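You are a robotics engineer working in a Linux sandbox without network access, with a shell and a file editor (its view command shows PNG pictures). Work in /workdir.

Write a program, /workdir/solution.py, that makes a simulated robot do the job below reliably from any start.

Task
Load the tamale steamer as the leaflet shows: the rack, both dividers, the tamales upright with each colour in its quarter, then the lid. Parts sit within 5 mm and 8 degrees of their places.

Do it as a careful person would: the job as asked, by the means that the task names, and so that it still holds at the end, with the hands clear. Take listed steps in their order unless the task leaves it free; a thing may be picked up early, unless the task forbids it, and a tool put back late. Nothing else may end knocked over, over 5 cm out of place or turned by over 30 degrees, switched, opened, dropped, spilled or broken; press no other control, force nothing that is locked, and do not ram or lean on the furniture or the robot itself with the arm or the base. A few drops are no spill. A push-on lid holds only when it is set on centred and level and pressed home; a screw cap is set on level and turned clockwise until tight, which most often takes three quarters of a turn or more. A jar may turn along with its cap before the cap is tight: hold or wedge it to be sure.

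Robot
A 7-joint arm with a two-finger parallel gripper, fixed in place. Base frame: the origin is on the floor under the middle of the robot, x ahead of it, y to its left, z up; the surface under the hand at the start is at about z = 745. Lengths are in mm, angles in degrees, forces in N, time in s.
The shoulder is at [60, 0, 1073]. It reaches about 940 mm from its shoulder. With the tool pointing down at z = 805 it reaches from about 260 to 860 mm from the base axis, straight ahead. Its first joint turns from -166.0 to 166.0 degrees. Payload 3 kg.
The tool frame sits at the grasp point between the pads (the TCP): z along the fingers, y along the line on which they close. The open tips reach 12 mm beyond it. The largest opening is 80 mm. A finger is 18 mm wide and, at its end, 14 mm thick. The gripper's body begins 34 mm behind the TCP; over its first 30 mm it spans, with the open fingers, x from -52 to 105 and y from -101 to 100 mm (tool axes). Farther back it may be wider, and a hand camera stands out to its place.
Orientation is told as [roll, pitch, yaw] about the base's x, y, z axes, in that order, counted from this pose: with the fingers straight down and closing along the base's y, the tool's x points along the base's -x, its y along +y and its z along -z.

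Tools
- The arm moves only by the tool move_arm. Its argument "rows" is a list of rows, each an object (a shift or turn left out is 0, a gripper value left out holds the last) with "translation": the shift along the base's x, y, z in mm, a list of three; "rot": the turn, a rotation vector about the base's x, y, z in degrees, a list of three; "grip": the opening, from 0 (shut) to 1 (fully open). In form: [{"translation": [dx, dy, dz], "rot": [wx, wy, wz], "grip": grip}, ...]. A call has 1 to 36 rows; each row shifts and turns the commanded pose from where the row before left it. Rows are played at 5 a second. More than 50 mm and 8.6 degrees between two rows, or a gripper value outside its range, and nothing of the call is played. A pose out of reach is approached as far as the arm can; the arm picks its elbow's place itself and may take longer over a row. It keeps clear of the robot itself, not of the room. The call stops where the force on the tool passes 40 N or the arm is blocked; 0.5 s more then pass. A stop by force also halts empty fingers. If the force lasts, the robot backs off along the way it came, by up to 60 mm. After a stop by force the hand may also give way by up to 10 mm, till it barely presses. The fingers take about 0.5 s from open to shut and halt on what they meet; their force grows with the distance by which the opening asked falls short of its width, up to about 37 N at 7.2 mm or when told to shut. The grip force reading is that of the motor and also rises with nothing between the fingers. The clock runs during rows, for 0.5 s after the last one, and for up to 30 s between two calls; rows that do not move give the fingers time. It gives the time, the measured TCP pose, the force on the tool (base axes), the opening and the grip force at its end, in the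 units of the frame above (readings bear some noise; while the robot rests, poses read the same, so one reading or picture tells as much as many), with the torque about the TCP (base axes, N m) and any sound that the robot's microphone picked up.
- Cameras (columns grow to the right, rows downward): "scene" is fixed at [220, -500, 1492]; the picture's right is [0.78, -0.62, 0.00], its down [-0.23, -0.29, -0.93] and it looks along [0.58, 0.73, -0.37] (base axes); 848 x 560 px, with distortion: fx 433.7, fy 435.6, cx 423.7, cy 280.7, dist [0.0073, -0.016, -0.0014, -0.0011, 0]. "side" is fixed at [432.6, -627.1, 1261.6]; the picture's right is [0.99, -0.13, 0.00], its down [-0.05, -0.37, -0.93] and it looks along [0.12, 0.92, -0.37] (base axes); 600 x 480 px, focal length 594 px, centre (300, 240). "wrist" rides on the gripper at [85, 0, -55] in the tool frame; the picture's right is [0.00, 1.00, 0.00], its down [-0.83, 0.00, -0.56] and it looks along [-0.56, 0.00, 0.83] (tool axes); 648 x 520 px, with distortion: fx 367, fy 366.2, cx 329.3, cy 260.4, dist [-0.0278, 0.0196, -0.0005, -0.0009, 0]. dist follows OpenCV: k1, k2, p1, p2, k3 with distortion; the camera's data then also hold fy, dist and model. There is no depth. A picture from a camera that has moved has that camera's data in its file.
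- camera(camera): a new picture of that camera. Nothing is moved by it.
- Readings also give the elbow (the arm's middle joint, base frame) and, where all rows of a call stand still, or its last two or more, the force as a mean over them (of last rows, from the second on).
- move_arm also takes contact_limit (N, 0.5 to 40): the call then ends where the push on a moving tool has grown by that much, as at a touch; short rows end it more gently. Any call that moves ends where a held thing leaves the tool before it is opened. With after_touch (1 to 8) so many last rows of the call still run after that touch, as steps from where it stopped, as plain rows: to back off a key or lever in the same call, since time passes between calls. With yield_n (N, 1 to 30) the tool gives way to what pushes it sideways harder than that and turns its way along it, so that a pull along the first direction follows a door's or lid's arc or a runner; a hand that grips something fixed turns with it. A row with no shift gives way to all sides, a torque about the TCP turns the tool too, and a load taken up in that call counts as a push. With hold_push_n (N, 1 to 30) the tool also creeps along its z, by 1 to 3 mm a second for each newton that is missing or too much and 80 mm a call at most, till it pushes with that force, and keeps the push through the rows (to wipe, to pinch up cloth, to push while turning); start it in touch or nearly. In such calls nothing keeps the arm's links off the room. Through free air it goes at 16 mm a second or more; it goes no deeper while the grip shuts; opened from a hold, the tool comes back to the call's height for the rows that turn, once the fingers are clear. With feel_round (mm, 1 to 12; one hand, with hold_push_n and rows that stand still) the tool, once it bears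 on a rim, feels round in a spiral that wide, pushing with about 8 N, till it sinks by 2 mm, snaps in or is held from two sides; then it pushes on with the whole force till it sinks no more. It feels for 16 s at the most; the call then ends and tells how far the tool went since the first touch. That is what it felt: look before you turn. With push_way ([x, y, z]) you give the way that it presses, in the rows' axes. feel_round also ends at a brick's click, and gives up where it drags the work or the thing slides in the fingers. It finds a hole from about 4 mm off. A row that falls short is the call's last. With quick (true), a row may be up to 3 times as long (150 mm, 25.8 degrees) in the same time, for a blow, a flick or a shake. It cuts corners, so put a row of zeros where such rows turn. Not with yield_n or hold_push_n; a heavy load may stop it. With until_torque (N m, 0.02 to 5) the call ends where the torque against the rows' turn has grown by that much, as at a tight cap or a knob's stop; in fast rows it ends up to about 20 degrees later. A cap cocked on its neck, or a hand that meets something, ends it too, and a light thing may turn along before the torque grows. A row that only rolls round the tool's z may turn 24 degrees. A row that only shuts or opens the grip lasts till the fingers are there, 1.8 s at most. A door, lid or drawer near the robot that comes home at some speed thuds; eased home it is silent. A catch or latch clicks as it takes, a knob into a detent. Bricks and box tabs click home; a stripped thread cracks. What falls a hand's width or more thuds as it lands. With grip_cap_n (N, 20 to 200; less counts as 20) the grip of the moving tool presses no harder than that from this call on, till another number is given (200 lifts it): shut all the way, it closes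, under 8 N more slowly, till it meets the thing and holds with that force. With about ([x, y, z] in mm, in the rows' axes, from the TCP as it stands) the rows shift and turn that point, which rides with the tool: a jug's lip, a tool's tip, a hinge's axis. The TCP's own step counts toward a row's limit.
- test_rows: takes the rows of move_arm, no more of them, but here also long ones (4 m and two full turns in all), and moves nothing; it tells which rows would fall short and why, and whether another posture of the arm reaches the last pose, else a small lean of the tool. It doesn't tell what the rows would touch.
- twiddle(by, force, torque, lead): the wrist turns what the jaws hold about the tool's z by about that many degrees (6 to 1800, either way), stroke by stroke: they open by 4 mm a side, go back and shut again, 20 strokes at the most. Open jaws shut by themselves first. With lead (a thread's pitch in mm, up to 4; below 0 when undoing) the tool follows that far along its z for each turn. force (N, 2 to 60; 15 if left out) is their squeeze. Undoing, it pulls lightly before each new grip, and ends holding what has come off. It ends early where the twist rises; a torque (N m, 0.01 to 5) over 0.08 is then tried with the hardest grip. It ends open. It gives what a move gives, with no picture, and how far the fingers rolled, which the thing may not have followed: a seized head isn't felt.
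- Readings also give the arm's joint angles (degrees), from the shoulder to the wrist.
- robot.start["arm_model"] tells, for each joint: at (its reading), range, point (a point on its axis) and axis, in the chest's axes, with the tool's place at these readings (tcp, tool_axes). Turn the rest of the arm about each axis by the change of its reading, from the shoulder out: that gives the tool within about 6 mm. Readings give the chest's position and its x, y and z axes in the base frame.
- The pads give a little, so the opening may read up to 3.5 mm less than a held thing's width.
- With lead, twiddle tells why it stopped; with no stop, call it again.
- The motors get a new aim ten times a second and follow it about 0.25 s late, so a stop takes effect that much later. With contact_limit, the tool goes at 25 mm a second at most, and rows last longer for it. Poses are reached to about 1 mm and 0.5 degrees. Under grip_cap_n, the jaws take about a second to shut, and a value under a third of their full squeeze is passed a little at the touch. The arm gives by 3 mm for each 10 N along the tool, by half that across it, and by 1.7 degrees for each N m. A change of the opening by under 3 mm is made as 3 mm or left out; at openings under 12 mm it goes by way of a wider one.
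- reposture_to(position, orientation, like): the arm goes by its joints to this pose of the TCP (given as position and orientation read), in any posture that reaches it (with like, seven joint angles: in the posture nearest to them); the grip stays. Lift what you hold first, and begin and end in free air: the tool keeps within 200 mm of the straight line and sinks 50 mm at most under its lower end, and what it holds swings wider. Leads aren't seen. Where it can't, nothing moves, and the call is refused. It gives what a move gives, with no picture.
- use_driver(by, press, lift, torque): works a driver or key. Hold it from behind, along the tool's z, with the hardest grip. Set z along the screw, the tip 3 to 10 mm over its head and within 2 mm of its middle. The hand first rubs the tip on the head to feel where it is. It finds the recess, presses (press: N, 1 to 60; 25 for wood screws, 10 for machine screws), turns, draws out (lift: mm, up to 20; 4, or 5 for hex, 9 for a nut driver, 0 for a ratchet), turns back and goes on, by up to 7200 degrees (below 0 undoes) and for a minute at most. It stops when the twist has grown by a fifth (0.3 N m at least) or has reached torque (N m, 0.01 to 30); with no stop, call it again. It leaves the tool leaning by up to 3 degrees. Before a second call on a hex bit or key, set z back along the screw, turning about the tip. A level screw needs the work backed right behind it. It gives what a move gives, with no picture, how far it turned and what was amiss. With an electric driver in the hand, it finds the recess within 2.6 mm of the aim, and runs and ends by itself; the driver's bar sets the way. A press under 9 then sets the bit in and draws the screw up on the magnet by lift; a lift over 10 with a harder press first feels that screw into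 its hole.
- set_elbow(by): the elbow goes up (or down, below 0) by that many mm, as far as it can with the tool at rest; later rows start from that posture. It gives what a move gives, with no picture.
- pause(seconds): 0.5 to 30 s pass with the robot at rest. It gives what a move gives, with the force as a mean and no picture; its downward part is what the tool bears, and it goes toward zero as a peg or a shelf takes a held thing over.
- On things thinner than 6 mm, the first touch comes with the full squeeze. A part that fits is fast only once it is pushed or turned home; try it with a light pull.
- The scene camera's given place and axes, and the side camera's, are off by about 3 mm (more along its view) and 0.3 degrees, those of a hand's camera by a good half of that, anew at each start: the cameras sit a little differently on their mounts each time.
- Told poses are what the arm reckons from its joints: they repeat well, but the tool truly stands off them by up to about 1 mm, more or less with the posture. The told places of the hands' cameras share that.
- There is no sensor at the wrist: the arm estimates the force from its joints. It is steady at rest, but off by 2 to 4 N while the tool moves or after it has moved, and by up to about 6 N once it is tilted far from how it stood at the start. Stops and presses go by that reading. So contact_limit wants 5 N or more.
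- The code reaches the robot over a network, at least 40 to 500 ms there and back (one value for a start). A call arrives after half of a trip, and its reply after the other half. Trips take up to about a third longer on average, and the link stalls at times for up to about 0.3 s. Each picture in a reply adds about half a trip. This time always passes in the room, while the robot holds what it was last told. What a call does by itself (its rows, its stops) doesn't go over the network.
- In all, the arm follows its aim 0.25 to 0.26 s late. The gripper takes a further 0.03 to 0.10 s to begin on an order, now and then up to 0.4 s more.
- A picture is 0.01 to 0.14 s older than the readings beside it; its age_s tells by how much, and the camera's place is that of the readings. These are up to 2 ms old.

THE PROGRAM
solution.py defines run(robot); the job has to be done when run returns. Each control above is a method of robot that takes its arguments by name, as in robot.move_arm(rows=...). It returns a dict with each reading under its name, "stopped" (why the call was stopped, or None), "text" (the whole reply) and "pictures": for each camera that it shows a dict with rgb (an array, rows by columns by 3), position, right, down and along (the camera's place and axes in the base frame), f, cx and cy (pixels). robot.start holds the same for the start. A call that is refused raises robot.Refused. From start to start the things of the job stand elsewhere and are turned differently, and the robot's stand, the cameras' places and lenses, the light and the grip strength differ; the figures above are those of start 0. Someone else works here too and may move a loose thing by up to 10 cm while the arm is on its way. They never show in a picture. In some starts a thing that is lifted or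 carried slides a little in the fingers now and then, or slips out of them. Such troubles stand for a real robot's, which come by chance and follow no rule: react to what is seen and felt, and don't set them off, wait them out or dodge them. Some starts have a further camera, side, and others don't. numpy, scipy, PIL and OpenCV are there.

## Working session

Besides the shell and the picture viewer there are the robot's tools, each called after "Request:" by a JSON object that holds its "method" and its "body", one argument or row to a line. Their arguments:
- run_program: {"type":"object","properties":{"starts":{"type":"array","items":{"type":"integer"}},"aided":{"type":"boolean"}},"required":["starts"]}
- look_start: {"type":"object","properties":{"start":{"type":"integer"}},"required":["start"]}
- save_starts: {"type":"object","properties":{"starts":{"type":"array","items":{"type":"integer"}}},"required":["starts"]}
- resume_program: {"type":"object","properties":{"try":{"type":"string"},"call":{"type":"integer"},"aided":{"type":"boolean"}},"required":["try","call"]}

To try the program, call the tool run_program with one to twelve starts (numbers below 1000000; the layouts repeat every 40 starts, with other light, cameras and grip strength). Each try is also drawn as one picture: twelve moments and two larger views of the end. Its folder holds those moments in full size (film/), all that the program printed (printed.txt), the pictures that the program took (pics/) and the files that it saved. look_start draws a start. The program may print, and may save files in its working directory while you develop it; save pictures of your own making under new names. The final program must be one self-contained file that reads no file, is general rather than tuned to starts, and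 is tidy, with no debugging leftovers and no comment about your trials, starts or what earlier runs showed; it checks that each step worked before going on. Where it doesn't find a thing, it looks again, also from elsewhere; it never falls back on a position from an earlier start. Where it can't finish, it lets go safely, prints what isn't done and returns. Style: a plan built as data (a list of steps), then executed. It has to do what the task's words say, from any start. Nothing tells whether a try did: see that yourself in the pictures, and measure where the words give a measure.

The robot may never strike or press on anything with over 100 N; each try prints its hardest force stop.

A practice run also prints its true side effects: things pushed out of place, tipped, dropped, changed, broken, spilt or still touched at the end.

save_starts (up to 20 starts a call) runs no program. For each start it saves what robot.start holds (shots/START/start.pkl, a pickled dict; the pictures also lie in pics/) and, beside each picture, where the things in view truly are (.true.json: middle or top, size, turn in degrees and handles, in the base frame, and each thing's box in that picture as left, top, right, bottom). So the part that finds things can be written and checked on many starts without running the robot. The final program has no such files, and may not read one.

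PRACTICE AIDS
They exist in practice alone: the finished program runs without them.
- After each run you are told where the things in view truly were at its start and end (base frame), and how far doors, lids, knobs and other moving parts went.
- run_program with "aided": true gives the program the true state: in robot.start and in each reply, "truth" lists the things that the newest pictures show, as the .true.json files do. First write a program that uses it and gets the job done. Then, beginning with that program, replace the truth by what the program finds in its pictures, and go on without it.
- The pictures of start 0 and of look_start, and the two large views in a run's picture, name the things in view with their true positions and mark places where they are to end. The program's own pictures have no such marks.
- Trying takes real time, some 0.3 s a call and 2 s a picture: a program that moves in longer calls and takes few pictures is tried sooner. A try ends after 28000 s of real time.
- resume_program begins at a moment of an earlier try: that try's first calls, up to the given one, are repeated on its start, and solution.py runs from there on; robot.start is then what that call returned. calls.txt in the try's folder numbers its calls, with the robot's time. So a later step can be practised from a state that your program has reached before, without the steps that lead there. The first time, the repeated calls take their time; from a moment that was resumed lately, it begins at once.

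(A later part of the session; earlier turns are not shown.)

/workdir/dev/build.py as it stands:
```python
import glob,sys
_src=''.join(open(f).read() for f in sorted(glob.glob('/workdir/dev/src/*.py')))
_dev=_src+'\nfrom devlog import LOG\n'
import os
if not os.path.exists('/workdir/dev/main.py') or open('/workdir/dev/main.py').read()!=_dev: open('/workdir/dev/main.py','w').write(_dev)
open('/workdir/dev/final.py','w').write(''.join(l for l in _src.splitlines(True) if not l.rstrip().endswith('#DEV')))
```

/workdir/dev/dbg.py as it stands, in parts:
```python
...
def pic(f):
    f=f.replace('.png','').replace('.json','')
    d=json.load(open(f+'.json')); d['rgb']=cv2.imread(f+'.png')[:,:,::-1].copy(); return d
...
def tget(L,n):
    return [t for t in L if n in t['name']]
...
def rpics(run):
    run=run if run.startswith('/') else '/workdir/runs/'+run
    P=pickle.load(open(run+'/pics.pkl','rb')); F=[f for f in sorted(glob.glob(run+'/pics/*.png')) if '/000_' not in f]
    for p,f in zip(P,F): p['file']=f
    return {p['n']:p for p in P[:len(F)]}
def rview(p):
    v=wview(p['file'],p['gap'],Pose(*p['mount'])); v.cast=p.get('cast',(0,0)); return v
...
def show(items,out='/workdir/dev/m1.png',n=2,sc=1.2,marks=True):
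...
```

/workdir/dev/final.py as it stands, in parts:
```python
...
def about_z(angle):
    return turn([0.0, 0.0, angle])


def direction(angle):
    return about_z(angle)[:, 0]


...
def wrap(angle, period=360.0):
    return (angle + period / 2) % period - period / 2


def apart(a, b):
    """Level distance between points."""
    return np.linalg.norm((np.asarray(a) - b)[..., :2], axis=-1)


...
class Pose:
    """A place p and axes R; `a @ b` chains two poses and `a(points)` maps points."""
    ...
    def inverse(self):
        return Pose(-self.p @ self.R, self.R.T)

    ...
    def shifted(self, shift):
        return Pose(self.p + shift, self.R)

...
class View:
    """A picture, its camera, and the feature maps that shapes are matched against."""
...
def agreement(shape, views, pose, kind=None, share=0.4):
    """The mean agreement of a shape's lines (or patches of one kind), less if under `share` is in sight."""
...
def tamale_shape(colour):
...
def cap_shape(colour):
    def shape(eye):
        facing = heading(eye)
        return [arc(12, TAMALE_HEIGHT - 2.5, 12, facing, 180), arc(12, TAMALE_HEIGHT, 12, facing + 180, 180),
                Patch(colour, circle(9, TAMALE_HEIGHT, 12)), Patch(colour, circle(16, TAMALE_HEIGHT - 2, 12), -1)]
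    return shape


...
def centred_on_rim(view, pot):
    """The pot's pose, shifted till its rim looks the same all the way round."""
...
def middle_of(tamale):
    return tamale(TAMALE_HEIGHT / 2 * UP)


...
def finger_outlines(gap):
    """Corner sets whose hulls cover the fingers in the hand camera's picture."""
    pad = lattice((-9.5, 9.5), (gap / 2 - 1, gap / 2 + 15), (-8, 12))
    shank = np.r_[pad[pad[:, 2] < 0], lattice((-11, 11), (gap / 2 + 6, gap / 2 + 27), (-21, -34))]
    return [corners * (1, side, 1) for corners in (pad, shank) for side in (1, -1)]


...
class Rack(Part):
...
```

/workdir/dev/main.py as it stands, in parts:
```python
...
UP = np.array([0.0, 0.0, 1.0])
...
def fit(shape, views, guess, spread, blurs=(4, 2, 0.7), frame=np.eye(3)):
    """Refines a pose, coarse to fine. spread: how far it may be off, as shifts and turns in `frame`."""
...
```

```bash
cd /workdir; grep -h 'SETBACK' runs/01[4-6]*/log.txt | cut -d' ' -f2- | sort | uniq -c; grep 'held thing left' runs/*/log.txt | cut -c1-150; ls runs/016_start10 runs/016_start10/film; grep -i -A12 'side effect' runs/016_start10/*.txt | head -40
```

```text
      6 SETBACK something is in the way, 22 mm above the goal
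      2 SETBACK something is in the way, 23 mm above the goal
      1 SETBACK something is in the way, 24 mm above the goal
      1 SETBACK something is in the way, 3 mm above the goal
      2 SETBACK something is in the way, 4 mm above the goal
      5 SETBACK the arm did not get where it should (out of reach)
      1 SETBACK the fingers missed the lower divider
      1 SETBACK the green tamale is not seen in the fingers
      3 SETBACK the green tamale slipped out of the fingers
      2 SETBACK the green tamale was not found in its place
      3 SETBACK the lower divider slipped out of the fingers
      3 SETBACK the lower divider was not found in its place
      2 SETBACK the pink tamale was not found in its place
      1 SETBACK the red tamale does not sit in its place
      2 SETBACK the yellow tamale cannot be reached
      2 SETBACK the yellow tamale does not sit in its place
      1 SETBACK the yellow tamale slipped out of the fingers
      5 SETBACK2 something is in the way, 22 mm above the goal
      2 SETBACK2 something is in the way, 23 mm above the goal
runs/014_start0/log.txt:[217]   mv [600.8  80.3 881.8] err [ 0.2 -0.1 -1.8] 0.10 F [ 0.7  1.  -2.8] gap 0.00  STOP stopped in row 7: the held thing le
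runs/014_start3/log.txt:[168]   mv [200.6 532.6 890.9] err [ 0.7 -0.7 87.9] 2.92 F [ 0.6  0.6 -1. ] gap 0.00  STOP stopped in row 6: the held thing le
runs/014_start4/log.txt:[110]   mv [600.  536.8 883.1] err [ 0.6  0.4 -1.5] 0.10 F [ 1.2 -0.8  1.2] gap 0.00  STOP stopped in row 7: the held thing le
runs/015_start21/log.txt:[30]   mv [244.2 589.2 883.8] err [ 0.3 -0.4  3.8] 0.20 F [-1.1  0.3 -0.4] gap 0.00  STOP stopped in row 16: the held thing l
runs/016_start10/log.txt:[68]   mv [418.4 697.6 894.4] err [-184.6  290.6  -97.6] 0.36 F [-2.  -2.2  2.1] gap 0.00  STOP stopped in row 3: the held th
runs/016_start10/log.txt:[80]   mv [414.4 695.2 986.2] err [-188.6  288.2   -5.8] 2.60 F [-2.1 -2.3 -1.1] gap 0.00  STOP stopped in row 8: the held th
runs/016_start3/log.txt:[115]   mv [819.4 260.4 931.7] err [ 605.6 -248.6   98.7] 76.73 F [-0.5 -1.5  0.9] gap 0.00  STOP stopped in row 11: the held 
runs/016_start10:
calls.txt
film
film.png
log.txt
pics
pics.pkl
printed.txt
solution.py

runs/016_start10/film:
00_0s.png
01_35s.png
02_56s.png
03_80s.png
04_107s.png
05_133s.png
06_167s.png
07_211s.png
08_269s.png
09_350s.png
10_414s.png
11_512s.png
```

```bash
cd /workdir; sed -n 108,120p runs/016_start3/calls.txt | cut -c1-260; grep '^\[115\]' runs/016_start3/log.txt | cut -c1-400; sed -n 64,82p runs/016_start10/calls.txt | cut -c1-200; ls runs/016_start3/film; cd dev; python3 - <<'E'
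from dbg import *
P=rpics('016_start3'); print(sorted(P)[-5:])
for k in sorted(P)[-2:]:
    print(k,[ (t['name'],t['centre'],t.get('tilt')) for t in P[k]['truth'] if 'green' in t['name']])
show([('016_start10',85),('016_start10',88)],marks=False)
E
```

```text
108 259.1 s camera
109 261.5 s move_arm
110 263.3 s move_arm
111 265.6 s move_arm
112 267.1 s move_arm
113 269.4 s move_arm
114 271.5 s test_rows
115 274.3 s move_arm
116 276.5 s move_arm
117 277.0 s test_rows
118 280.3 s move_arm
119 282.6 s move_arm
120 284.8 s move_arm
[115]   mv [819.4 260.4 931.7] err [ 605.6 -248.6   98.7] 76.73 F [-0.5 -1.5  0.9] gap 0.00  STOP stopped in row 11: the held thing left the tool; the commanded pose is now the measured one  heard stopped in row 11
[115] SETBACK the green tamale slipped out of the fingers
64 139.4 s move_arm
65 140.6 s move_arm
66 142.6 s move_arm
67 142.8 s test_rows
68 143.9 s move_arm
69 145.9 s move_arm
70 146.2 s test_rows
71 147.8 s move_arm
72 149.2 s move_arm
73 149.3 s camera
74 151.2 s move_arm
75 153.2 s move_arm
76 155.4 s move_arm
77 156.6 s move_arm
78 158.6 s move_arm
79 158.8 s test_rows
80 160.8 s move_arm
81 162.9 s move_arm
82 163.2 s test_rows
00_0s.png
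01_17s.png
02_42s.png
03_71s.png
04_99s.png
05_118s.png
06_144s.png
07_169s.png
08_199s.png
09_241s.png
10_274s.png
11_319s.png
[85, 88, 96, 105, 108]
105 [('frozen green tamale', [554.0, 278.0, 832.0], 0), ('frozen green tamale', [839.0, 279.0, 764.0], 90)]
108 [('frozen green tamale', [554.0, 278.0, 832.0], 0), ('frozen green tamale', [839.0, 279.0, 764.0], 90)]
```

View /workdir/dev/m1.png

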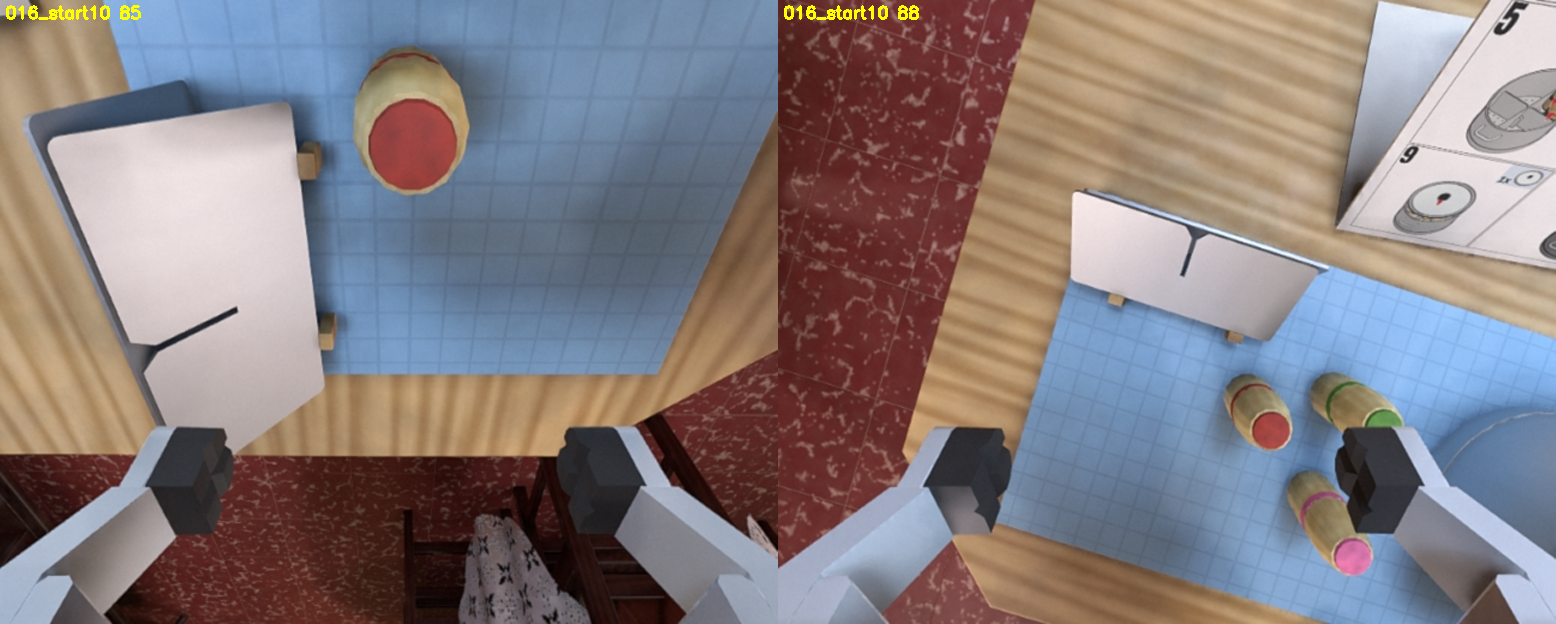

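View /workdir/runs/016_start3/film.png

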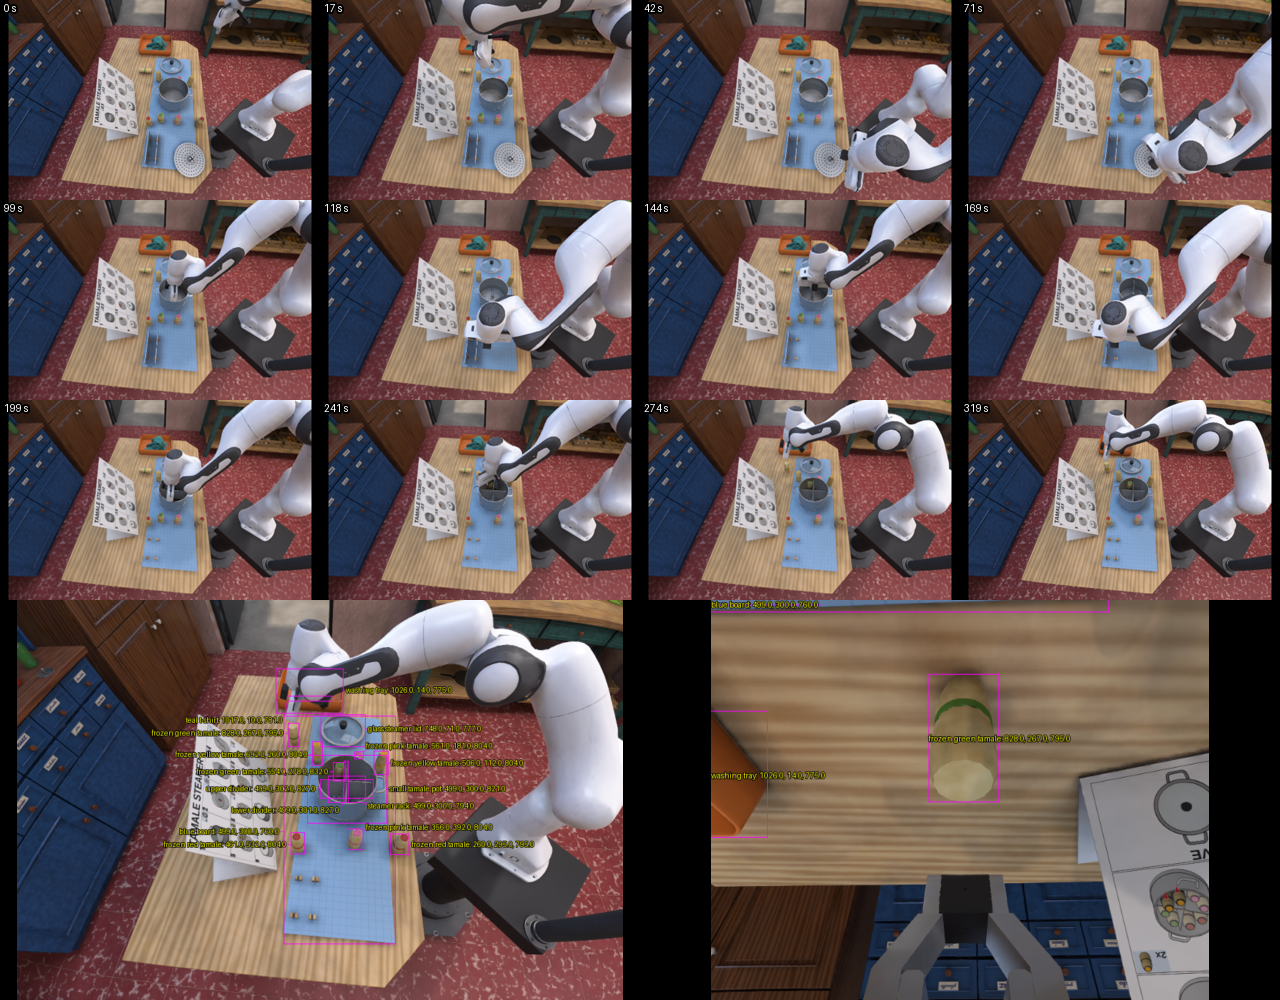

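```bash
cd /workdir; grep -v world runs/016_start4/log.txt | sed -n '/put the rack in/,/first green/p' | cut -c1-190; cd dev; python3 - <<'E'
from dbg import *
for run in ('016_start4','016_start0','016_start13','016_start12','016_start6','016_start22'):
  P=rpics(run); last=None; print(run)
  for k,p in P.items():
    T=p['truth'] or []
    pot=tget(T,'pot'); 
    if not pot or not any(f['tag']=='check' for f in p.get('fits',[])): continue
    Q=Pose(pot[0]['centre'],about_z(wrap(pot[0]['yaw']+45,180)-45))
    s=' '.join(f"{t['name'][:5]} {Q.inverse(t['centre'])[:2].round(1)} {wrap(t['yaw']-pot[0]['yaw'],90):.0f} t{t['tilt']}" for t in T if ('rack' in t['name'] or 'divider' in t['name']) and apart(t['centre'],Q.p)<20)
    if s!=last: print('  ',k,s)
    last=s
E
```

```text
[22] == put the rack in
[24]   mv [ 580.7  317.9 1037.4] err [-0.3 -0.4 -0.6] 0.23 F [ 2.5 -0.3  1.3] gap 80.00   
[25] pot [606.3 335.3 821.5] yaw -45.0 tilt 0.0 | true [ 1.3 -0.7  0.5] dyaw -0.0 tilt 0 moved [-0.5  0.8  0. ] q 0.52
[26] grip rack load 1.35 [ 0.  0. 75.] 496.42 124.32
[27]   mv [286.2 538.2 901.5] err [ 0.4  0.3 -0.3] 0.15 F [ 1.7 -1.2  3.1] gap 80.00   
[28] hover rack [286.6 539.1 789.5] yaw -78.4 tilt 0.2 | true [ 1.6  0.1 -0.5] dyaw -0.4 tilt 0 moved [0.5 1.1 1.7]
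[29]   mv [286.2 538.1 901.7] err [ 0.  -0.1  0.2] 0.00 F [ 1.7 -1.2  3.3] gap 42.00 {'grip': 42}  
[30]   mv [286.5 538.9 863.4] err [ 0.  -0.1 -0.1] 0.25 F [ 2.2 -1.   1.8] gap 42.00   
[31]   mv [286.4 539.2 827.9] err [-0.1  0.2 -0.6] 0.35 F [ 0.3 -1.4  1.7] gap 42.00 {'contact_limit': 7.0}  
[32]   mv [286.3 539.1 828.1] err [-0.1 -0.1  0.2] 0.00 F [ 0.2 -1.5  1.9] gap 21.70 {'grip': 0}  
[33]   mv [286.4 538.6 858.3] err [ 0.1 -0.5  0.2] 0.10 F [-0.8  0.4 -1.3] gap 21.70   
[35]   mv [605.8 335.5 986.1] err [-0.5  0.2  0.1] 0.45 F [0.3 1.7 0.6] gap 21.70   
[36] held rack [606.3 335.8 947.9] yaw -135.3 tilt 0.7 | true [ 1.3 -0.2 -0.1] dyaw -0.3 tilt 1 slid [-0.2 -0.5 -0.8] [0.3 0.3 0.1]
[37] pot [605.7 335.5 821.5] yaw -45.0 tilt 0.0 | true [ 0.7 -0.5  0.5] dyaw -0.0 tilt 0 moved [-0.6  0.2  0. ] q 0.29
[38]   mv [606.  335.3 986.5] err [-0.2  0.4  0.4] 0.46 F [0.1 0.9 0.5] gap 21.70   
[39]   mv [606.1 335.  859. ] err [-0.1  0.1  0.8] 0.43 F [ 1.4 -1.4 -0.2] gap 21.70 {'contact_limit': 7.0}  
[40]   mv [606.2 335.  859.2] err [0.1 0.  0.2] 0.50 F [ 0.3 -1.7  0.6] gap 41.70 {'grip': 42}  
[41]   mv [605.7 335.  904.3] err [-0.5  0.   0.1] 0.00 F [ 2.8 -1.2  0.9] gap 41.70   
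[43]   mv [ 581.   319.3 1038.2] err [0.5 0.2 0.2] 0.37 F [ 1.2 -0.8 -0.2] gap 41.70   
[44]   mv [ 580.9  319.3 1038.2] err [-0.1  0.   0. ] 0.14 F [ 1.1 -1.1  0. ] gap 79.80 {'grip': 80.0}  
[45] pot [606.3 335.  821.5] yaw -45.0 tilt 0.0 | true [ 1.3 -1.   0.5] dyaw 0.0 tilt 0 moved [ 0.1 -0.3  0. ] q 0.43
[45] check rack [606.9 336.2 794.1] yaw -134.5 tilt 0.6 | true [ 1.9 -0.8  0.1] dyaw 0.5 tilt 0 inpot [-0.4  1.6  4.1] 0.5
[45] == put the lower divider in
[46] grip lower divider load 1.59 [ 0.  0. 81.] 635.23 75.10
[47]   mv [408.7 574.7 918.8] err [-0.2 -0.3 -0.2] 0.36 F [ 2.9 -2.  -0.3] gap 79.80   
[48] hover lower divider [421.5 626.1 799. ] yaw -44.8 tilt 0.0 | true [0.5 0.1 0. ] dyaw 0.2 tilt 0 moved [-1.7  1.6  0. ]
[49]   mv [408.6 574.7 918.8] err [-0.1  0.   0. ] 0.00 F [ 2.9 -1.8  0. ] gap 21.70 {'grip': 22}  
[50]   mv [420.8 625.8 869.7] err [-0.7 -0.3 -0.3] 0.27 F [0.  0.9 1.7] gap 21.70   
[51]   mv [421.9 625.5 835.1] err [ 0.4 -0.6  0.1] 0.25 F [0.8 0.8 1.8] gap 21.70 {'contact_limit': 7.0}  
[52]   mv [421.8 625.5 835.2] err [-0.1  0.   0.1] 0.40 F [0.9 1.7 2. ] gap 1.80 {'grip': 0}  
[53]   mv [422.4 625.4 864.9] err [ 0.6 -0.1 -0.3] 0.14 F [0.9 0.7 0.6] gap 1.80   
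[55]   mv [606.7 335.  992.2] err [ 0.4 -0.   0.2] 0.31 F [ 0.1 -0.2  0.4] gap 1.80   
[56] held lower divider [606.6 335.1 956.2] yaw -44.9 tilt 0.3 | true [ 0.6 -0.9  0.2] dyaw 0.1 tilt 0 slid [-0. -0. -0.] [-0.  0. -0.]
[56] pot [606.9 334.  821.5] yaw -45.0 tilt 0.0 | true [ 1.9 -2.   0.5] dyaw 0.0 tilt 0 moved [ 0.6 -1.   0. ] q 0.48
[57]   mv [606.8 336.5 992.2] err [-0.1  0.   0. ] 0.31 F [ 0.4 -0.7  0.7] gap 1.80   
[58]   mv [606.9 336.5 894.1] err [0.  0.  0.6] 0.22 F [ 1.1 -1.1  1.7] gap 1.80 {'contact_limit': 7.0}  
[59]   mv [605.3 336.3 862.9] err [-0.4  1.   6.4] 0.22 F [ 0.6 -1.8  2.3] gap 1.80 {'contact_limit': 7.0} STOP stopped in row 8: the force on the tool changed by as much as was asked; the c
[60]   mv [605.3 336.3 862.9] err [0. 0. 0.] 0.00 F [ 0.8 -1.9  1.7] gap 21.80 {'grip': 22}  
[61]   mv [605.5 335.5 907.2] err [ 0.2 -0.8 -0.7] 0.00 F [-1.1 -1.3 -0.2] gap 21.80   
[63]   mv [ 580.9  317.6 1038.3] err [-0.2 -0.2  0.3] 0.28 F [ 0.7  0.8 -0.1] gap 21.80   
[64]   mv [ 580.9  317.6 1038.3] err [0. 0. 0.] 0.10 F [0.7 1.1 0. ] gap 79.80 {'grip': 80.0}  
[65] pot [606.1 335.  821.5] yaw -45.0 tilt 0.0 | true [ 1.1 -1.   0.5] dyaw -0.0 tilt 0 moved [-0.8  1.   0. ] q 0.50
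[65] check lower divider [606.6 335.2 827.5] yaw -44.6 tilt 0.0 | true [ 1.6 -1.8  0.5] dyaw 0.4 tilt 0 inpot [ 0.3  0.4 28.5] 0.4
[65] == put the upper divider in
[66] grip upper divider load 3.58 [20.  0. 81.] 677.96 77.18
[67]   mv [443.2 610.7 919.5] err [0.5 0.6 0.5] 0.22 F [ 2.1 -1.   2.2] gap 79.80   
[68] hover upper divider [457.6 660.2 799. ] yaw -44.7 tilt 0.0 | true [ 1.6 -0.8  0. ] dyaw 0.3 tilt 0 moved [0.5 0.7 0. ]
[69]   mv [443.2 610.6 919.7] err [ 0.  -0.1  0.2] 0.00 F [ 1.9 -1.   2.1] gap 21.80 {'grip': 22}  
[70]   mv [471.2 646.1 869.6] err [-0.6 -0.  -0.4] 0.24 F [-0.2  0.   1.2] gap 21.80   
[71]   mv [471.9 646.1 835.3] err [ 0.1 -0.   0.3] 0.17 F [ 1.2 -1.3  1.4] gap 21.80 {'contact_limit': 7.0}  
[72]   mv [471.9 646.1 835.5] err [0.  0.  0.2] 0.10 F [ 1.5 -1.2  1.6] gap 1.60 {'grip': 0}  
[73]   mv [472.4 646.1 865.3] err [ 0.5  0.  -0.2] 0.10 F [ 1.3 -1.5  0.5] gap 1.60   
[75]   mv [592.2 320.9 992. ] err [ 0.2 -0.   0. ] 0.40 F [ 0.  -1.1  1.2] gap 1.60   
[76] held upper divider [606.5 334.9 956. ] yaw -135.0 tilt 0.4 | true [-0.5 -1.1  1. ] dyaw 0.0 tilt 0 slid [ 0. -0.  0.] [-0. -0. -0.]
[76] pot [606.  335.5 821.5] yaw -45.0 tilt 0.0 | true [ 1.  -0.5  0.5] dyaw -0.0 tilt 0 moved [-0.1  0.5  0. ] q 0.64
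[77]   mv [592.4 322.1 991.5] err [-0.3 -0.5 -0.5] 0.13 F [ 0.  -0.8  0.9] gap 1.60   
[78]   mv [592.3 322.4 893.9] err [-0.4 -0.2  0.4] 0.13 F [ 0.3 -2.9  0.2] gap 1.60 {'contact_limit': 7.0}  
[79]   mv [593.5 323.  863.2] err [0.6 0.6 6.7] 0.14 F [ 0.5 -2.4  2. ] gap 1.60 {'contact_limit': 7.0} STOP stopped in row 8: the force on the tool changed by as much as was asked; the comm
[80]   mv [592.9 322.4 863.2] err [-0.6 -0.6  0. ] 0.00 F [ 0.2 -1.9  1.1] gap 21.70 {'grip': 22}  
[81]   mv [592.5 322.3 908. ] err [-0.4 -0.1 -0.2] 0.10 F [-0.3 -1.4  0.6] gap 21.70   
[83]   mv [ 581.1  319.3 1031.7] err [ 0.9  0.1 -6.3] 10.97 F [ 1.1 -1.3 -0.8] gap 21.70   
[84]   mv [ 580.6  319.1 1038.2] err [ 0.4 -0.1  0.2] 0.36 F [ 1.5 -0.6 -0.4] gap 21.70   
[85]   mv [ 580.5  319.3 1038.3] err [-0.1  0.2  0.1] 0.00 F [ 1.2 -0.6 -0.5] gap 79.40 {'grip': 80.0}  
[86] pot [606.3 335.  821.5] yaw -44.9 tilt 0.0 | true [ 1.3 -1.   0.5] dyaw 0.1 tilt 0 moved [ 0.3 -0.6  0. ] q 0.51
[86] check upper divider [609.1 335.4 827.5] yaw -135.1 tilt 0.0 | true [ 1.1 -3.6  0.5] dyaw -0.1 tilt 0 inpot [ 1.7  2.3 28.5] -0.2
[86] == stand the first green tamale in
016_start4
   45 steam [-0.7  0.7] 0 t0
   65 steam [-0.7  0.7] 0 t0 lower [-0.7  0.7] 0 t0
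   86 steam [-0.   2.8] 0 t0 lower [0.7 3.5] 0 t0 upper [-0.   4.2] 0 t0
   106 steam [-0.   2.8] 0 t0 lower [0.7 3.5] -1 t0 upper [0.7 3.5] 0 t0
016_start0
   59 steam [-0.   1.4] 1 t0
   79 steam [-0.   1.4] 1 t0 lower [1.4 1.4] 1 t0
   99 steam [-1.4  1.4] 1 t0 lower [-1.4  1.4] 0 t0 upper [-1.4  1.4] 0 t0
016_start13
   59 steam [1.4 0. ] 0 t0
   79 steam [1.4 0. ] 0 t0 lower [1.4 1.4] 0 t0
   99 steam [-1.4 -1.4] 0 t0 lower [-1.4 -1.4] 0 t0 upper [-1.4 -1.4] 0 t0
016_start12
   47 steam [1.4 0. ] 0 t0
   67 steam [1.4 1.4] 0 t0 lower [-0.   1.4] 0 t0
   87 steam [0.7 0.7] 0 t0 lower [-0.   1.4] 0 t0 upper [0.7 2.1] 1 t0
016_start6
   60 steam [0. 0.] 0 t0
   80 steam [ 0.7 -0.7] 0 t0 lower [ 0.  -1.4] 0 t0
   100 steam [ 0.7 -0.7] 0 t0 lower [ 0.7 -0.7] 0 t0 upper [1.4 0. ] 0 t0
   196 steam [ 0.7 -0.7] 0 t0 lower [ 1.4 -1.4] 0 t2 upper [ 1.4 -1.4] 0 t0
   280 steam [ 0.7 -0.7] 0 t0 lower [ 0.7 -2.1] 1 t2 upper [ 1.4 -1.4] 1 t0
016_start22
   45 steam [0.7 0.7] 0 t0
   65 steam [ 0.7 -0.7] 0 t0 lower [ 2.8 -1.4] 0 t0
   85 steam [ 2.1 -0.7] 0 t0 lower [2.8 0. ] 0 t1 upper [ 2.1 -0.7] 0 t0
   286 steam [ 2.1 -0.7] 0 t0 lower [ 2.1 -0.7] 0 t0 upper [1.4 0. ] 0 t0
```

```bash
cd /workdir/dev; cat t2.py; cat > t5.py <<'E'
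from dbg import *
E0=[];E1=[]
for run in ('016_start4','016_start0','016_start13','016_start12','016_start6','016_start22'):
  P=rpics(run); ks=sorted(P)
  # common-mode offset from pot fits
  off=[]
  for k in ks:
    for f in P[k].get('fits',[]):
      if f['tag']=='pot' and f['pose'] and not P[k]['held'] and tget(P[k]['truth'],'pot'): off.append(f['pose'][0]+67.5*UP-tget(P[k]['truth'],'pot')[0]['centre'])
  off=np.mean(off,0)
  for k in ks:
    p=P[k]
    if not(p['held'] and 'tamale' in p['held']) or not any(f['tag']=='pot' for f in p.get('fits',[])): continue
    v=rview(p); tool=Pose(*p['tool']); g=tool@Pose(*p['in_hand']); c=p['held'].split()[0]; sh=tamale_shape(c)
    t=min(tget(p['truth'],c),key=lambda t:np.linalg.norm(t['centre']-middle_of(g)))
    a=fit(sh,[v],g,(2,.6,2,.6,2.5,0),(8,4,2,.7),tool.R); b=fit(sh,[v],g,(2,.6,0,.6,2.5,0),(8,4,2,.7),tool.R)
    e=[(middle_of(x)-t['centre']-off)@tool.R for x in (g,a,b)]
    print(run[4:],k,p['gap'],*[x.round(1) for x in e],round(a.tilt,1),round(b.tilt,1),t['tilt'])
    if abs(e[0][2])<1.6: E0.append(e)
E0=np.array(E0); print(E0.mean(0),E0.std(0))
E
python3 t5.py
```

```text
from dbg import *
np.set_printoptions(precision=1)
ALL=[]
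for run in sys.argv[1:]:
    P=rpics(run); ns=sorted(P); rows=[]
    for n,n2 in zip(ns,ns[1:]):
        p=P[n]; F=[f for f in p.get('fits',[]) if f['tag']=='pot' and f['pose']]
        F2=[f for f in P[n2].get('fits',[]) if f['tag']=='check' and f['pose']]
        if not(F and F2 and p['held'] and 'tamale' in p['held']): continue
        v=rview(p); tool=Pose(*p['tool']); R=about_z(yaw_and_lean(tool)[0])
        used=Pose(*F[0]['pose']); pot=centred_on_rim(v,used); tp=tget(p['truth'],'pot')[0]
        q=Pose(*p['fits'][0]['pose']); g=Pose(*p['fits'][0]['guess']); t=min(tget(p['truth'],'frozen'),key=lambda x:apart(x['centre'],q.p))
        v2=rview(P[n2]); pot2=centred_on_rim(v2,Pose(*[f for f in P[n2]['fits'] if f['tag']=='pot'][0]['pose']))
        loc=pot2.inverse(F2[0]['pose'][0]); a=np.abs(loc[:2]); ideal=np.sign(loc[:2])*((55,24) if a[0]>a[1] else (24,55))
        err=pot2.R@np.r_[loc[:2]-ideal,0]
        rows.append(np.r_[((middle_of(q)-t['centre']-(pot.p-tp['centre'])*(1,1,0))@R), (middle_of(q)-middle_of(g))@R,((used.p-pot2.p)@R)[:2],((pot.p-pot2.p)@R)[:2],(err@R)[:2],turn_of(swing(g.axis,q.axis))@R[:,:2]])
    rows=np.array(rows); ALL+=list(rows)
    print(run[4:],'fit-true',rows.mean(0)[:3],rows.std(0)[:3],'fit-guess',rows.mean(0)[3:6],rows.std(0)[3:6],'pot-top',rows.mean(0)[8:10],rows.std(0)[8:10],'final',rows.mean(0)[10:12],rows.std(0)[10:12],'turn',rows.mean(0)[12:])
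A=np.array(ALL); np.save('/tmp/A.npy',A)
for k in (0,1):
    X=np.c_[A[:,3+k],A[:,6+k],A[:,13-k],np.ones(len(A))]; c=np.linalg.lstsq(X,A[:,10+k],rcond=None)[0]; print('final ~ (fit-guess, used-top, turn, 1)',np.round(c,2),'rms',np.sqrt((A[:,10+k]**2).mean()),'->',(A[:,10+k]-X@c).std())
start4 97 29.7 [-0.  -0.7 -0.1] [-1.6 -0.8  2.5] [-0.1 -0.6 -0.1] 0.7 1.0 0
start4 117 29.7 [ 1.3  0.5 -0.1] [-1.8 -0.1  1.5] [-1.1  0.  -0.1] 0.5 1.8 1
start4 138 29.1 [ 1.9  1.4 -0.3] [-1.4 -0.   2. ] [-0.1 -0.2 -0.3] 0.9 0.3 1
start4 174 29.5 [-0.1  1.   0.6] [-1.4 -0.1  1.9] [-0.6 -0.   0.6] 0.7 1.0 1
start4 195 29.5 [-0.2  0.1  0.6] [-0.5  0.1  0.8] [-0.3  0.1  0.6] 1.1 1.2 1
start4 216 30.1 [1.7 1.3 0.2] [-0.6  0.5  0.8] [-0.1  0.4  0.2] 0.6 0.9 0
start4 237 29.5 [1.9 1.2 1. ] [-1.6  0.2  2.1] [-0.4  0.1  1. ] 0.8 1.0 1
start4 274 30.2 [0.5 0.8 0.9] [-1.4 -0.   2.4] [ 0.2 -0.3  0.9] 1.2 2.1 2
start0 110 29.5 [ 1.  -0.9  0.3] [-0.   0.   0.6] [ 0.2 -0.   0.3] 1.2 1.0 1
start0 130 29.9 [ 0.4 -1.8 -0.2] [-0.1 -0.4  0.6] [ 0.4 -0.4 -0.2] 1.2 2.7 1
start0 150 29.9 [ 0.1  0.6 -0. ] [-0.2  1.   0.6] [0.2 1.  0. ] 1.5 1.2 1
start0 170 28.8 [0.8 1.9 0.1] [-0.8  1.1  1.1] [-0.1  1.2  0.1] 1.1 1.7 2
start0 190 27.3 [ 0.2 -1.7 -3.6] [ 0.4 -0.6  1. ] [ 3.  -0.1 -3.6] 1.0 1.6 0
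start0 210 30.1 [ 1.3 -0.1  0. ] [-0.   0.7  0.4] [0.4 0.8 0. ] 0.9 0.7 1
start0 230 29.7 [1.  0.  0.4] [ 0.7  0.2 -0.2] [0.2 0.3 0.4] 1.2 0.5 1
start0 267 29.5 [-2.5 -0.9  0.6] [ 0.8 -0.5  0.3] [ 0.5 -0.4  0.6] 2.1 1.9 1
start13 110 29.9 [ 0.1 -0.   0.5] [-1.9 -0.2  2.4] [-1.  -0.3  0.5] 1.5 2.4 1
start13 130 29.8 [0.3 0.1 0.5] [-0.9  1.4  3.7] [0.5 1.3 0.5] 2.4 2.9 2
start13 150 30.4 [-0.1 -0.4  1.7] [-1.3  0.7  3.7] [-0.1  0.6  1.7] 1.1 0.8 1
start13 187 29.1 [-0.2  0.5  0. ] [-1.6  0.5  2.6] [-0.1  0.3  0. ] 0.8 0.7 0
start13 211 29.6 [1.  0.2 0.5] [0.3 0.2 2.1] [1.5 0.2 0.5] 1.8 2.0 1
start13 231 29.9 [1.4 0.4 0.3] [0.1 1.4 2.5] [1.9 1.4 0.3] 1.3 2.3 1
start13 251 29.9 [ 0.8 -0.3  0.2] [-0.5  0.5  2.6] [0.7 0.4 0.2] 1.2 1.1 1
start13 271 30.2 [-0.2  0.   0.7] [-1.3 -0.   2.2] [0.4 0.2 0.7] 1.1 1.2 0
start13 297 26.9 [-0.1 -0.7 -0.2] [-1.6 -0.3  2.3] [-0.5 -0.5 -0.1] 2.5 2.6 2
start12 98 29.8 [-0.6 -0.5  0.4] [0.5 0.6 1.8] [1.  0.5 0.4] 1.6 2.3 2
start12 135 30.4 [0.4 0.7 0.8] [-0.9  1.5  2.9] [0.3 1.4 0.8] 0.6 0.4 0
start12 155 30.6 [-0.6  1.7  0.4] [-1.7  1.1  2.3] [-0.7  0.8  0.4] 1.2 0.8 1
start12 175 30.0 [-0.8  1.3 -0. ] [-1.1 -0.4  3.1] [ 0.6 -0.4  0. ] 0.7 1.1 1
start12 290 29.5 [-0.5 -0.2  0.8] [ 0.1 -1.3  1.5] [ 0.5 -1.3  0.8] 2.2 2.2 2
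start12 327 30.1 [-0.2 -0.8  0.1] [-0.3  0.4  1.9] [1.4 0.5 0.1] 0.9 2.0 1
start12 347 29.8 [ 0.4 -0.5  1.3] [-1.3 -0.1  2.4] [-0.5 -0.1  1.3] 1.3 2.1 2
start12 367 29.8 [ 0.3  1.6 -0. ] [-1.  -0.1  3.2] [ 1.  -0.5 -0. ] 1.3 2.0 2
start6 111 30.7 [0.6 0.  1.2] [ 0.3 -1.1  1.2] [ 0.3 -1.1  1.2] 1.3 1.3 1
start6 131 30.4 [0.6 0.9 0.2] [-0.3  0.3  0.3] [-0.2  0.3  0.2] 1.1 1.0 1
start6 151 29.8 [-0.8 -0.1  0.6] [-1.2 -0.3  1.7] [-0.6 -0.2  0.6] 0.2 0.8 0
start6 187 29.8 [ 0.9 -1.   0.5] [-0.8  0.3  1.6] [0.1 0.4 0.5] 0.4 1.2 1
start6 207 30.2 [ 1.  -1.9  1.2] [-0.1 -0.7  0.1] [-1.  -0.9  1.2] 1.3 0.4 1
start6 227 30.2 [-1.3  1.2  0.3] [-0.2 -0.2  0.7] [ 0.3 -0.1  0.3] 1.8 2.2 2
start6 247 30.6 [-1.  -0.2  1.2] [-1.5  0.3  1.6] [-1.2  0.3  1.2] 0.7 0.4 1
start6 271 30.4 [-0.9 -1.6  0.5] [-0.7 -0.3  1.8] [ 0.5 -0.   0.5] 1.2 1.7 0
start22 96 29.8 [-0.3 -2.7  1.3] [-1.2 -1.   1.9] [-0.7 -1.   1.3] 0.5 0.7 2
start22 116 30.1 [1.8 1.5 0.4] [-0.7  0.1  1.3] [0.1 0.1 0.4] 0.6 1.4 1
start22 136 29.6 [-0.4  0.9  0.6] [-1.5  1.   2.1] [-0.5  1.   0.6] 0.9 0.2 0
start22 177 30.2 [-1.3 -1.3  0.5] [-1.2 -0.6  2. ] [-0.3 -0.5  0.5] 1.2 0.9 1
start22 197 29.8 [0.3 1.5 0.9] [-0.2 -0.2  1. ] [-0.1 -0.3  0.9] 0.5 0.6 1
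start22 217 30.0 [-1.   1.3  1.3] [ 0.  -0.2  1.7] [ 0.5 -0.2  1.3] 0.5 0.7 1
start22 237 30.2 [0.3 0.3 0.4] [-0.3 -0.3  1.6] [ 0.7 -0.1  0.4] 0.7 1.3 1
start22 277 29.8 [-0.3 -0.9  0.8] [-1.  -0.3  2. ] [-0.  -0.2  0.8] 3.2 3.6 2
[[ 0.19  0.12  0.47]
 [-0.72  0.08  1.69]
 [ 0.09  0.07  0.49]] [[0.93 1.05 0.43]
 [0.71 0.64 0.86]
 [0.66 0.62 0.43]]
```

```bash
cd /workdir/dev; cat > t6.py <<'E'
from dbg import *
rng=np.random.default_rng(1)
res={}
for run in ('016_start4','016_start0','016_start13','016_start12','016_start6','016_start22'):
  P=rpics(run); nt=0
  for k,p in P.items():
    F=[f for f in p.get('fits',[]) if f['tag']=='pot']
    if not(p['held'] and F): continue
    kind=p['held'].split()[-1]
    if kind=='tamale':
        nt+=1
        if nt%4: continue
    v=rview(p); tool=Pose(*p['tool']); g=Pose(*F[0]['guess'])
    if kind=='rack':
        v=View(pic(p['file']),[tool(c) for c in finger_outlines(p['gap'])+[Pose(*p['in_hand'])(Rack.skin)]],Pose(*p['mount']))
    def test(g):
        pose=fit(rim_shape,[v],g,(2,2,0,0,0,0),(2,.7)); return agreement(rim_shape,[v],pose,share=0.05),apart(pose.p,g.p)
    a=test(g); b=np.array([test(g.shifted(d*direction(rng.uniform(0,360)))) for d in (10,15,20,30,40,50,60,80,100)])
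    c=centred_on_rim(v,fit(rim_shape,[v],g,(2,2,0,0,0,0),(2,.7)))
    print(run[4:],kind,np.round(a,2),round(apart(c.p,g.p),1),'| moved',np.round(b[:,0],2),np.round(b[:,1]))
show([('016_start4',max(k for k,p in rpics('016_start4').items() if p['held']=='lid')),('016_start4',37)])
E
python3 t6.py
```

```text
start4 rack [0.89 0.64] 1.9 | moved [0.89 0.16 0.19 0.13 0.   0.   0.15 0.11 0.1 ] [9. 5. 4. 2. 0. 0. 2. 1. 2.]
start4 divider [0.5  1.15] 0.9 | moved [0.5  0.5  0.15 0.11 0.12 0.09 0.09 0.09 0.09] [10. 14.  2.  7.  1.  6.  2.  4.  4.]
start4 divider [0.68 0.43] 0.6 | moved [0.68 0.68 0.68 0.13 0.11 0.05 0.04 0.08 0.17] [ 9. 14. 20.  5.  4.  4.  1.  1. 10.]
start4 tamale [0.7  0.47] 0.2 | moved [0.7  0.18 0.14 0.12 0.11 0.13 0.12 0.15 0.28] [10.  3.  2.  4.  4.  4.  1.  3.  5.]
start4 tamale [0.55 0.3 ] 0.9 | moved [0.55 0.21 0.21 0.09 0.11 0.1  0.13 0.07 0.16] [10.  5.  5.  3.  4.  4.  5.  2.  6.]
start4 lid [0.3  1.26] 1.5 | moved [0.33 0.33 0.15 0.16 0.14 0.13 0.14 0.12 0.11] [2. 5. 3. 1. 3. 2. 1. 3. 0.]
start0 rack [0.71 0.73] 2.5 | moved [0.28 0.   0.14 0.08 0.07 0.15 0.07 0.12 0.12] [5. 0. 4. 4. 3. 2. 2. 2. 1.]
start0 divider [0.72 0.69] 0.7 | moved [0.72 0.72 0.13 0.16 0.12 0.12 0.15 0.07 0.07] [10. 15.  3.  4.  4.  4.  3.  6.  3.]
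start0 divider [0.86 0.57] 0.6 | moved [0.86 0.86 0.86 0.11 0.08 0.1  0.13 0.16 0.15] [11. 14. 20.  4.  1.  4.  0.  2.  3.]
start0 tamale [0.87 0.47] 0.5 | moved [0.87 0.87 0.15 0.17 0.15 0.18 0.11 0.16 0.12] [10. 15.  5.  2.  4.  1.  5.  7.  6.]
start0 tamale [0.77 0.35] 0.2 | moved [0.77 0.2  0.2  0.12 0.18 0.13 0.09 0.12 0.24] [10.  1.  2.  2.  1.  2.  2.  3.  6.]
start0 lid [0.48 0.5 ] 1.3 | moved [0.48 0.48 0.25 0.14 0.1  0.1  0.17 0.1  0.22] [10. 15.  3.  3.  1.  4.  6.  5.  5.]
start13 rack [0.58 0.57] 0.6 | moved [0.24 0.   0.   0.   0.   0.1  0.07 0.12 0.1 ] [3. 0. 0. 0. 0. 3. 1. 1. 1.]
start13 divider [0.5  0.77] 1.0 | moved [0.5  0.5  0.16 0.13 0.07 0.12 0.07 0.1  0.11] [10. 16.  9.  8.  1.  6.  4.  7.  5.]
start13 divider [0.56 2.49] 1.2 | moved [0.56 0.56 0.14 0.13 0.09 0.05 0.04 0.07 0.06] [12. 16.  0.  4.  1.  3.  3.  0.  3.]
start13 tamale [0.58 0.79] 0.9 | moved [0.58 0.19 0.58 0.15 0.12 0.14 0.09 0.11 0.13] [11.  4. 20.  4.  3.  1.  3.  3.  8.]
start13 tamale [0.49 0.66] 0.4 | moved [0.49 0.49 0.14 0.15 0.12 0.11 0.13 0.23 0.16] [10. 16.  1.  4.  3.  1.  9.  8. 10.]
start13 lid [0.38 2.91] 1.2 | moved [0.38 0.26 0.38 0.2  0.17 0.17 0.1  0.18 0.06] [ 7. 10. 17.  6.  5.  6.  6.  6.  3.]
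start12 rack [0.67 1.14] 1.1 | moved [0.46 0.08 0.1  0.14 0.07 0.1  0.   0.09 0.06] [6. 3. 1. 3. 2. 1. 2. 5. 1.]
start12 divider [0.49 0.89] 0.5 | moved [0.53 0.52 0.52 0.1  0.09 0.12 0.09 0.15 0.07] [11. 15. 21.  2.  1.  5.  4.  4.  5.]
start12 divider [0.58 0.59] 0.7 | moved [0.58 0.58 0.17 0.12 0.1  0.11 0.09 0.09 0.14] [ 9. 15.  5.  4.  3.  4.  3.  4.  6.]
start12 tamale [0.62 0.8 ] 0.4 | moved [0.62 0.62 0.19 0.16 0.16 0.12 0.09 0.12 0.16] [10. 14.  2.  8.  3.  1.  7.  5.  9.]
start12 tamale [0.62 0.44] 0.9 | moved [0.61 0.62 0.15 0.12 0.1  0.11 0.06 0.06 0.11] [10. 15.  5.  3.  5.  2.  8.  3.  3.]
start12 lid [0.38 0.59] 0.4 | moved [0.37 0.25 0.21 0.19 0.13 0.11 0.11 0.11 0.17] [10.  9.  5.  2.  5.  1.  3.  4.  2.]
start6 rack [0.92 0.16] 0.2 | moved [0.47 0.   0.08 0.13 0.   0.11 0.   0.18 0.31] [3. 0. 2. 2. 0. 3. 0. 4. 4.]
start6 divider [0.85 0.47] 0.5 | moved [0.86 0.86 0.18 0.11 0.13 0.11 0.09 0.06 0.09] [10. 15.  8.  7.  5.  2.  6.  2.  3.]
start6 divider [0.94 0.23] 0.2 | moved [0.94 0.94 0.94 0.12 0.13 0.09 0.08 0.21 0.06] [10. 15. 20.  4.  1.  1.  4.  6.  4.]
start6 tamale [0.86 0.72] 0.6 | moved [0.86 0.86 0.16 0.12 0.09 0.13 0.14 0.21 0.14] [11. 15.  8.  4.  2.  3.  2.  7.  1.]
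start6 tamale [0.83 0.39] 0.5 | moved [0.83 0.83 0.14 0.19 0.12 0.13 0.15 0.19 0.13] [10. 15.  1.  6.  2.  6. 12.  8.  6.]
start6 lid [0.42 0.47] 0.5 | moved [0.42 0.24 0.23 0.16 0.2  0.17 0.12 0.13 0.16] [10.  9.  1.  2.  8.  5.  7.  5.  5.]
start22 rack [0.81 0.53] 1.7 | moved [0.81 0.   0.   0.19 0.   0.08 0.43 0.14 0.17] [10.  0.  0.  2.  0.  4.  6.  3.  4.]
start22 divider [0.55 1.37] 1.2 | moved [0.55 0.55 0.17 0.13 0.14 0.1  0.13 0.16 0.11] [10. 16.  6.  3. 12.  4.  4.  4.  1.]
start22 divider [0.85 0.29] 0.4 | moved [0.85 0.85 0.85 0.13 0.09 0.07 0.06 0.1  0.07] [10. 15. 20.  2.  5.  1.  0.  5.  5.]
start22 tamale [0.66 1.07] 0.5 | moved [0.65 0.16 0.16 0.12 0.1  0.11 0.08 0.14 0.15] [9. 6. 2. 4. 2. 3. 3. 7. 8.]
start22 tamale [0.65 0.31] 0.9 | moved [0.65 0.18 0.17 0.14 0.12 0.15 0.12 0.04 0.17] [10.  4.  3.  9.  5.  8.  7.  2.  6.]
start22 lid [0.38 2.43] 0.5 | moved [0.38 0.23 0.15 0.14 0.16 0.16 0.09 0.1  0.07] [ 8. 11.  2.  3.  5.  6.  1.  5.  3.]
```

View /workdir/dev/m1.png

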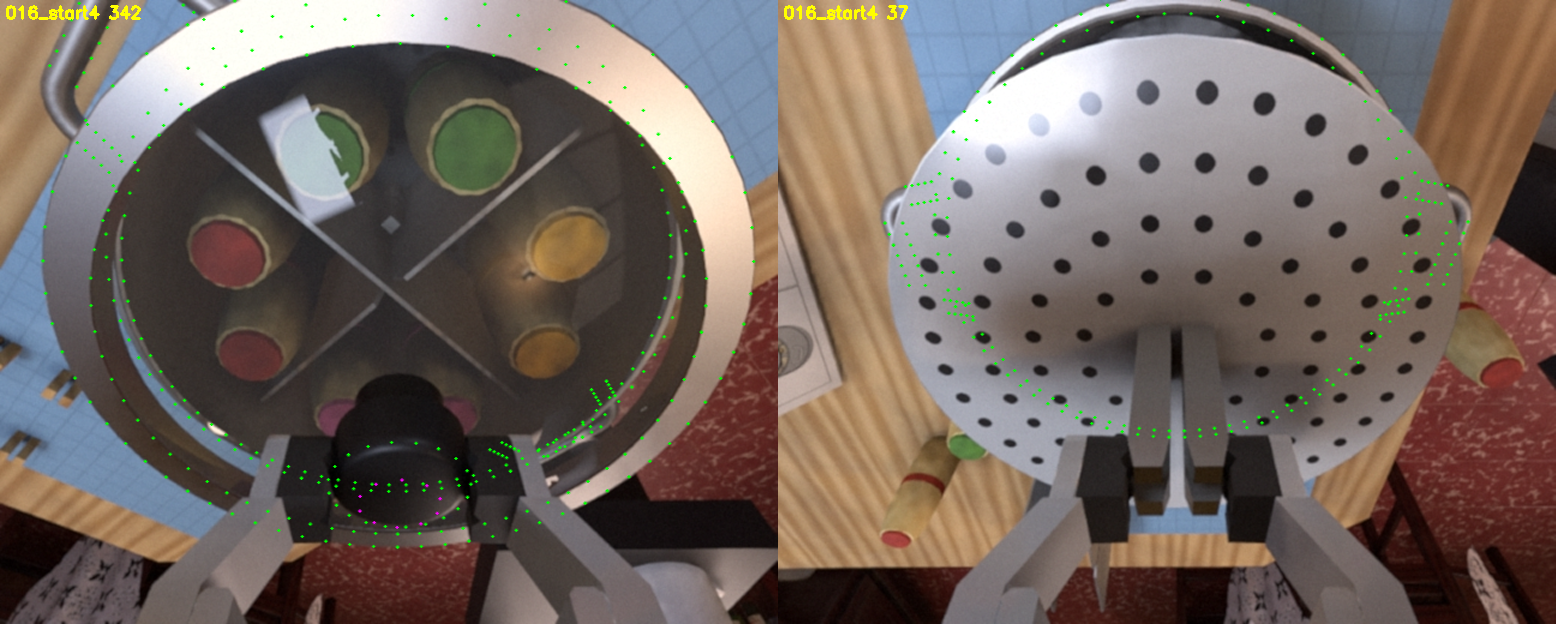

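```bash
cd /workdir/dev; cat > moved.py <<'E'
from dbg import *
np.set_printoptions(precision=0)
for run in sorted(sum((glob.glob('/workdir/runs/'+a+'*') for a in sys.argv[1:]),[])):
    try: P=rpics(run)
    except Exception as e: continue
    known={}
    for k,p in P.items():
        T=p['truth'] or []; pot=tget(T,'pot')
        for t in T:
            c=np.array(t['centre']); L=known.setdefault(t['name'],[])
            if c[2]>815 and 'pot' not in t['name']: continue
            if all(np.linalg.norm(c-o)>6 for o in L):
                L.append(c)
                if len(L)>(2 if 'tamale' in t['name'] and 'pot' not in t['name'] else 1) and not (pot and apart(c,pot[0]['centre'])<80 and 'pot' not in t['name']) and not p['held']:
                    d=min(np.linalg.norm(c-o) for o in L[:-1])
                    if d<130: print(run[14:],k,t['name'],c,'d',round(d),'tilt',t.get('tilt'))
E
python3 moved.py 012 013 014 015 016; cat > t7.py <<'E'
from dbg import *
rng=np.random.default_rng(1)
for run in ('016_start4','016_start0','016_start13','016_start12','016_start6','016_start22'):
  P=rpics(run); k=max(k for k,p in P.items() if p['held']=='lid'); v=rview(P[k])
  C=[(f['name'].split()[0],Pose(*f['pose'])) for p in P.values() for f in p.get('fits',[]) if f['tag']=='check' and 'tamale' in f['name']][-8:]
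  q=lambda s:np.array([agreement(cap_shape(c),[v],p.shifted(s),c) for c,p in C])
  print(run,q(0*UP),np.round([q(d*direction(rng.uniform(0,360))).mean() for d in (4,6,10,15,20,30,40,50)],2))
E
python3 t7.py
```

```text
014_start3 120 frozen green tamale [199. 534. 772.] d 29 tilt 90
015_start12 109 lower divider [347. 550. 776.] d 60 tilt 74
015_start21 35 lower divider [246. 584. 799.] d 6 tilt 3
016_start10 85 lower divider [436. 720. 808.] d 30 tilt 40
016_start13 122 spacer sleeve [342. 483. 549.] d 59 tilt 0
016_start13 179 frozen red tamale [168. 563. 804.] d 118 tilt 0
016_start4 [0.35 0.99 0.55 0.76 0.31 0.37 0.   0.  ] [0.25 0.25 0.19 0.16 0.02 0.   0.02 0.  ]
016_start0 [0.57 0.98 0.   0.86 0.99 1.   0.   0.09] [0.46 0.32 0.28 0.17 0.01 0.03 0.09 0.  ]
016_start13 [0.37 0.96 0.   0.44 0.92 0.8  0.   0.  ] [0.29 0.24 0.19 0.1  0.08 0.08 0.   0.03]
016_start12 [0.82 0.9  0.75 0.   1.   0.99 0.01 0.24] [0.45 0.43 0.29 0.17 0.02 0.   0.07 0.  ]
016_start6 [1.   0.31 0.72 0.11 0.98 0.95 0.01 0.52] [0.48 0.39 0.27 0.17 0.02 0.03 0.03 0.02]
016_start22 [0.89 0.82 0.58 0.   1.   0.97 0.   0.  ] [0.41 0.37 0.24 0.1  0.09 0.   0.   0.18]
```

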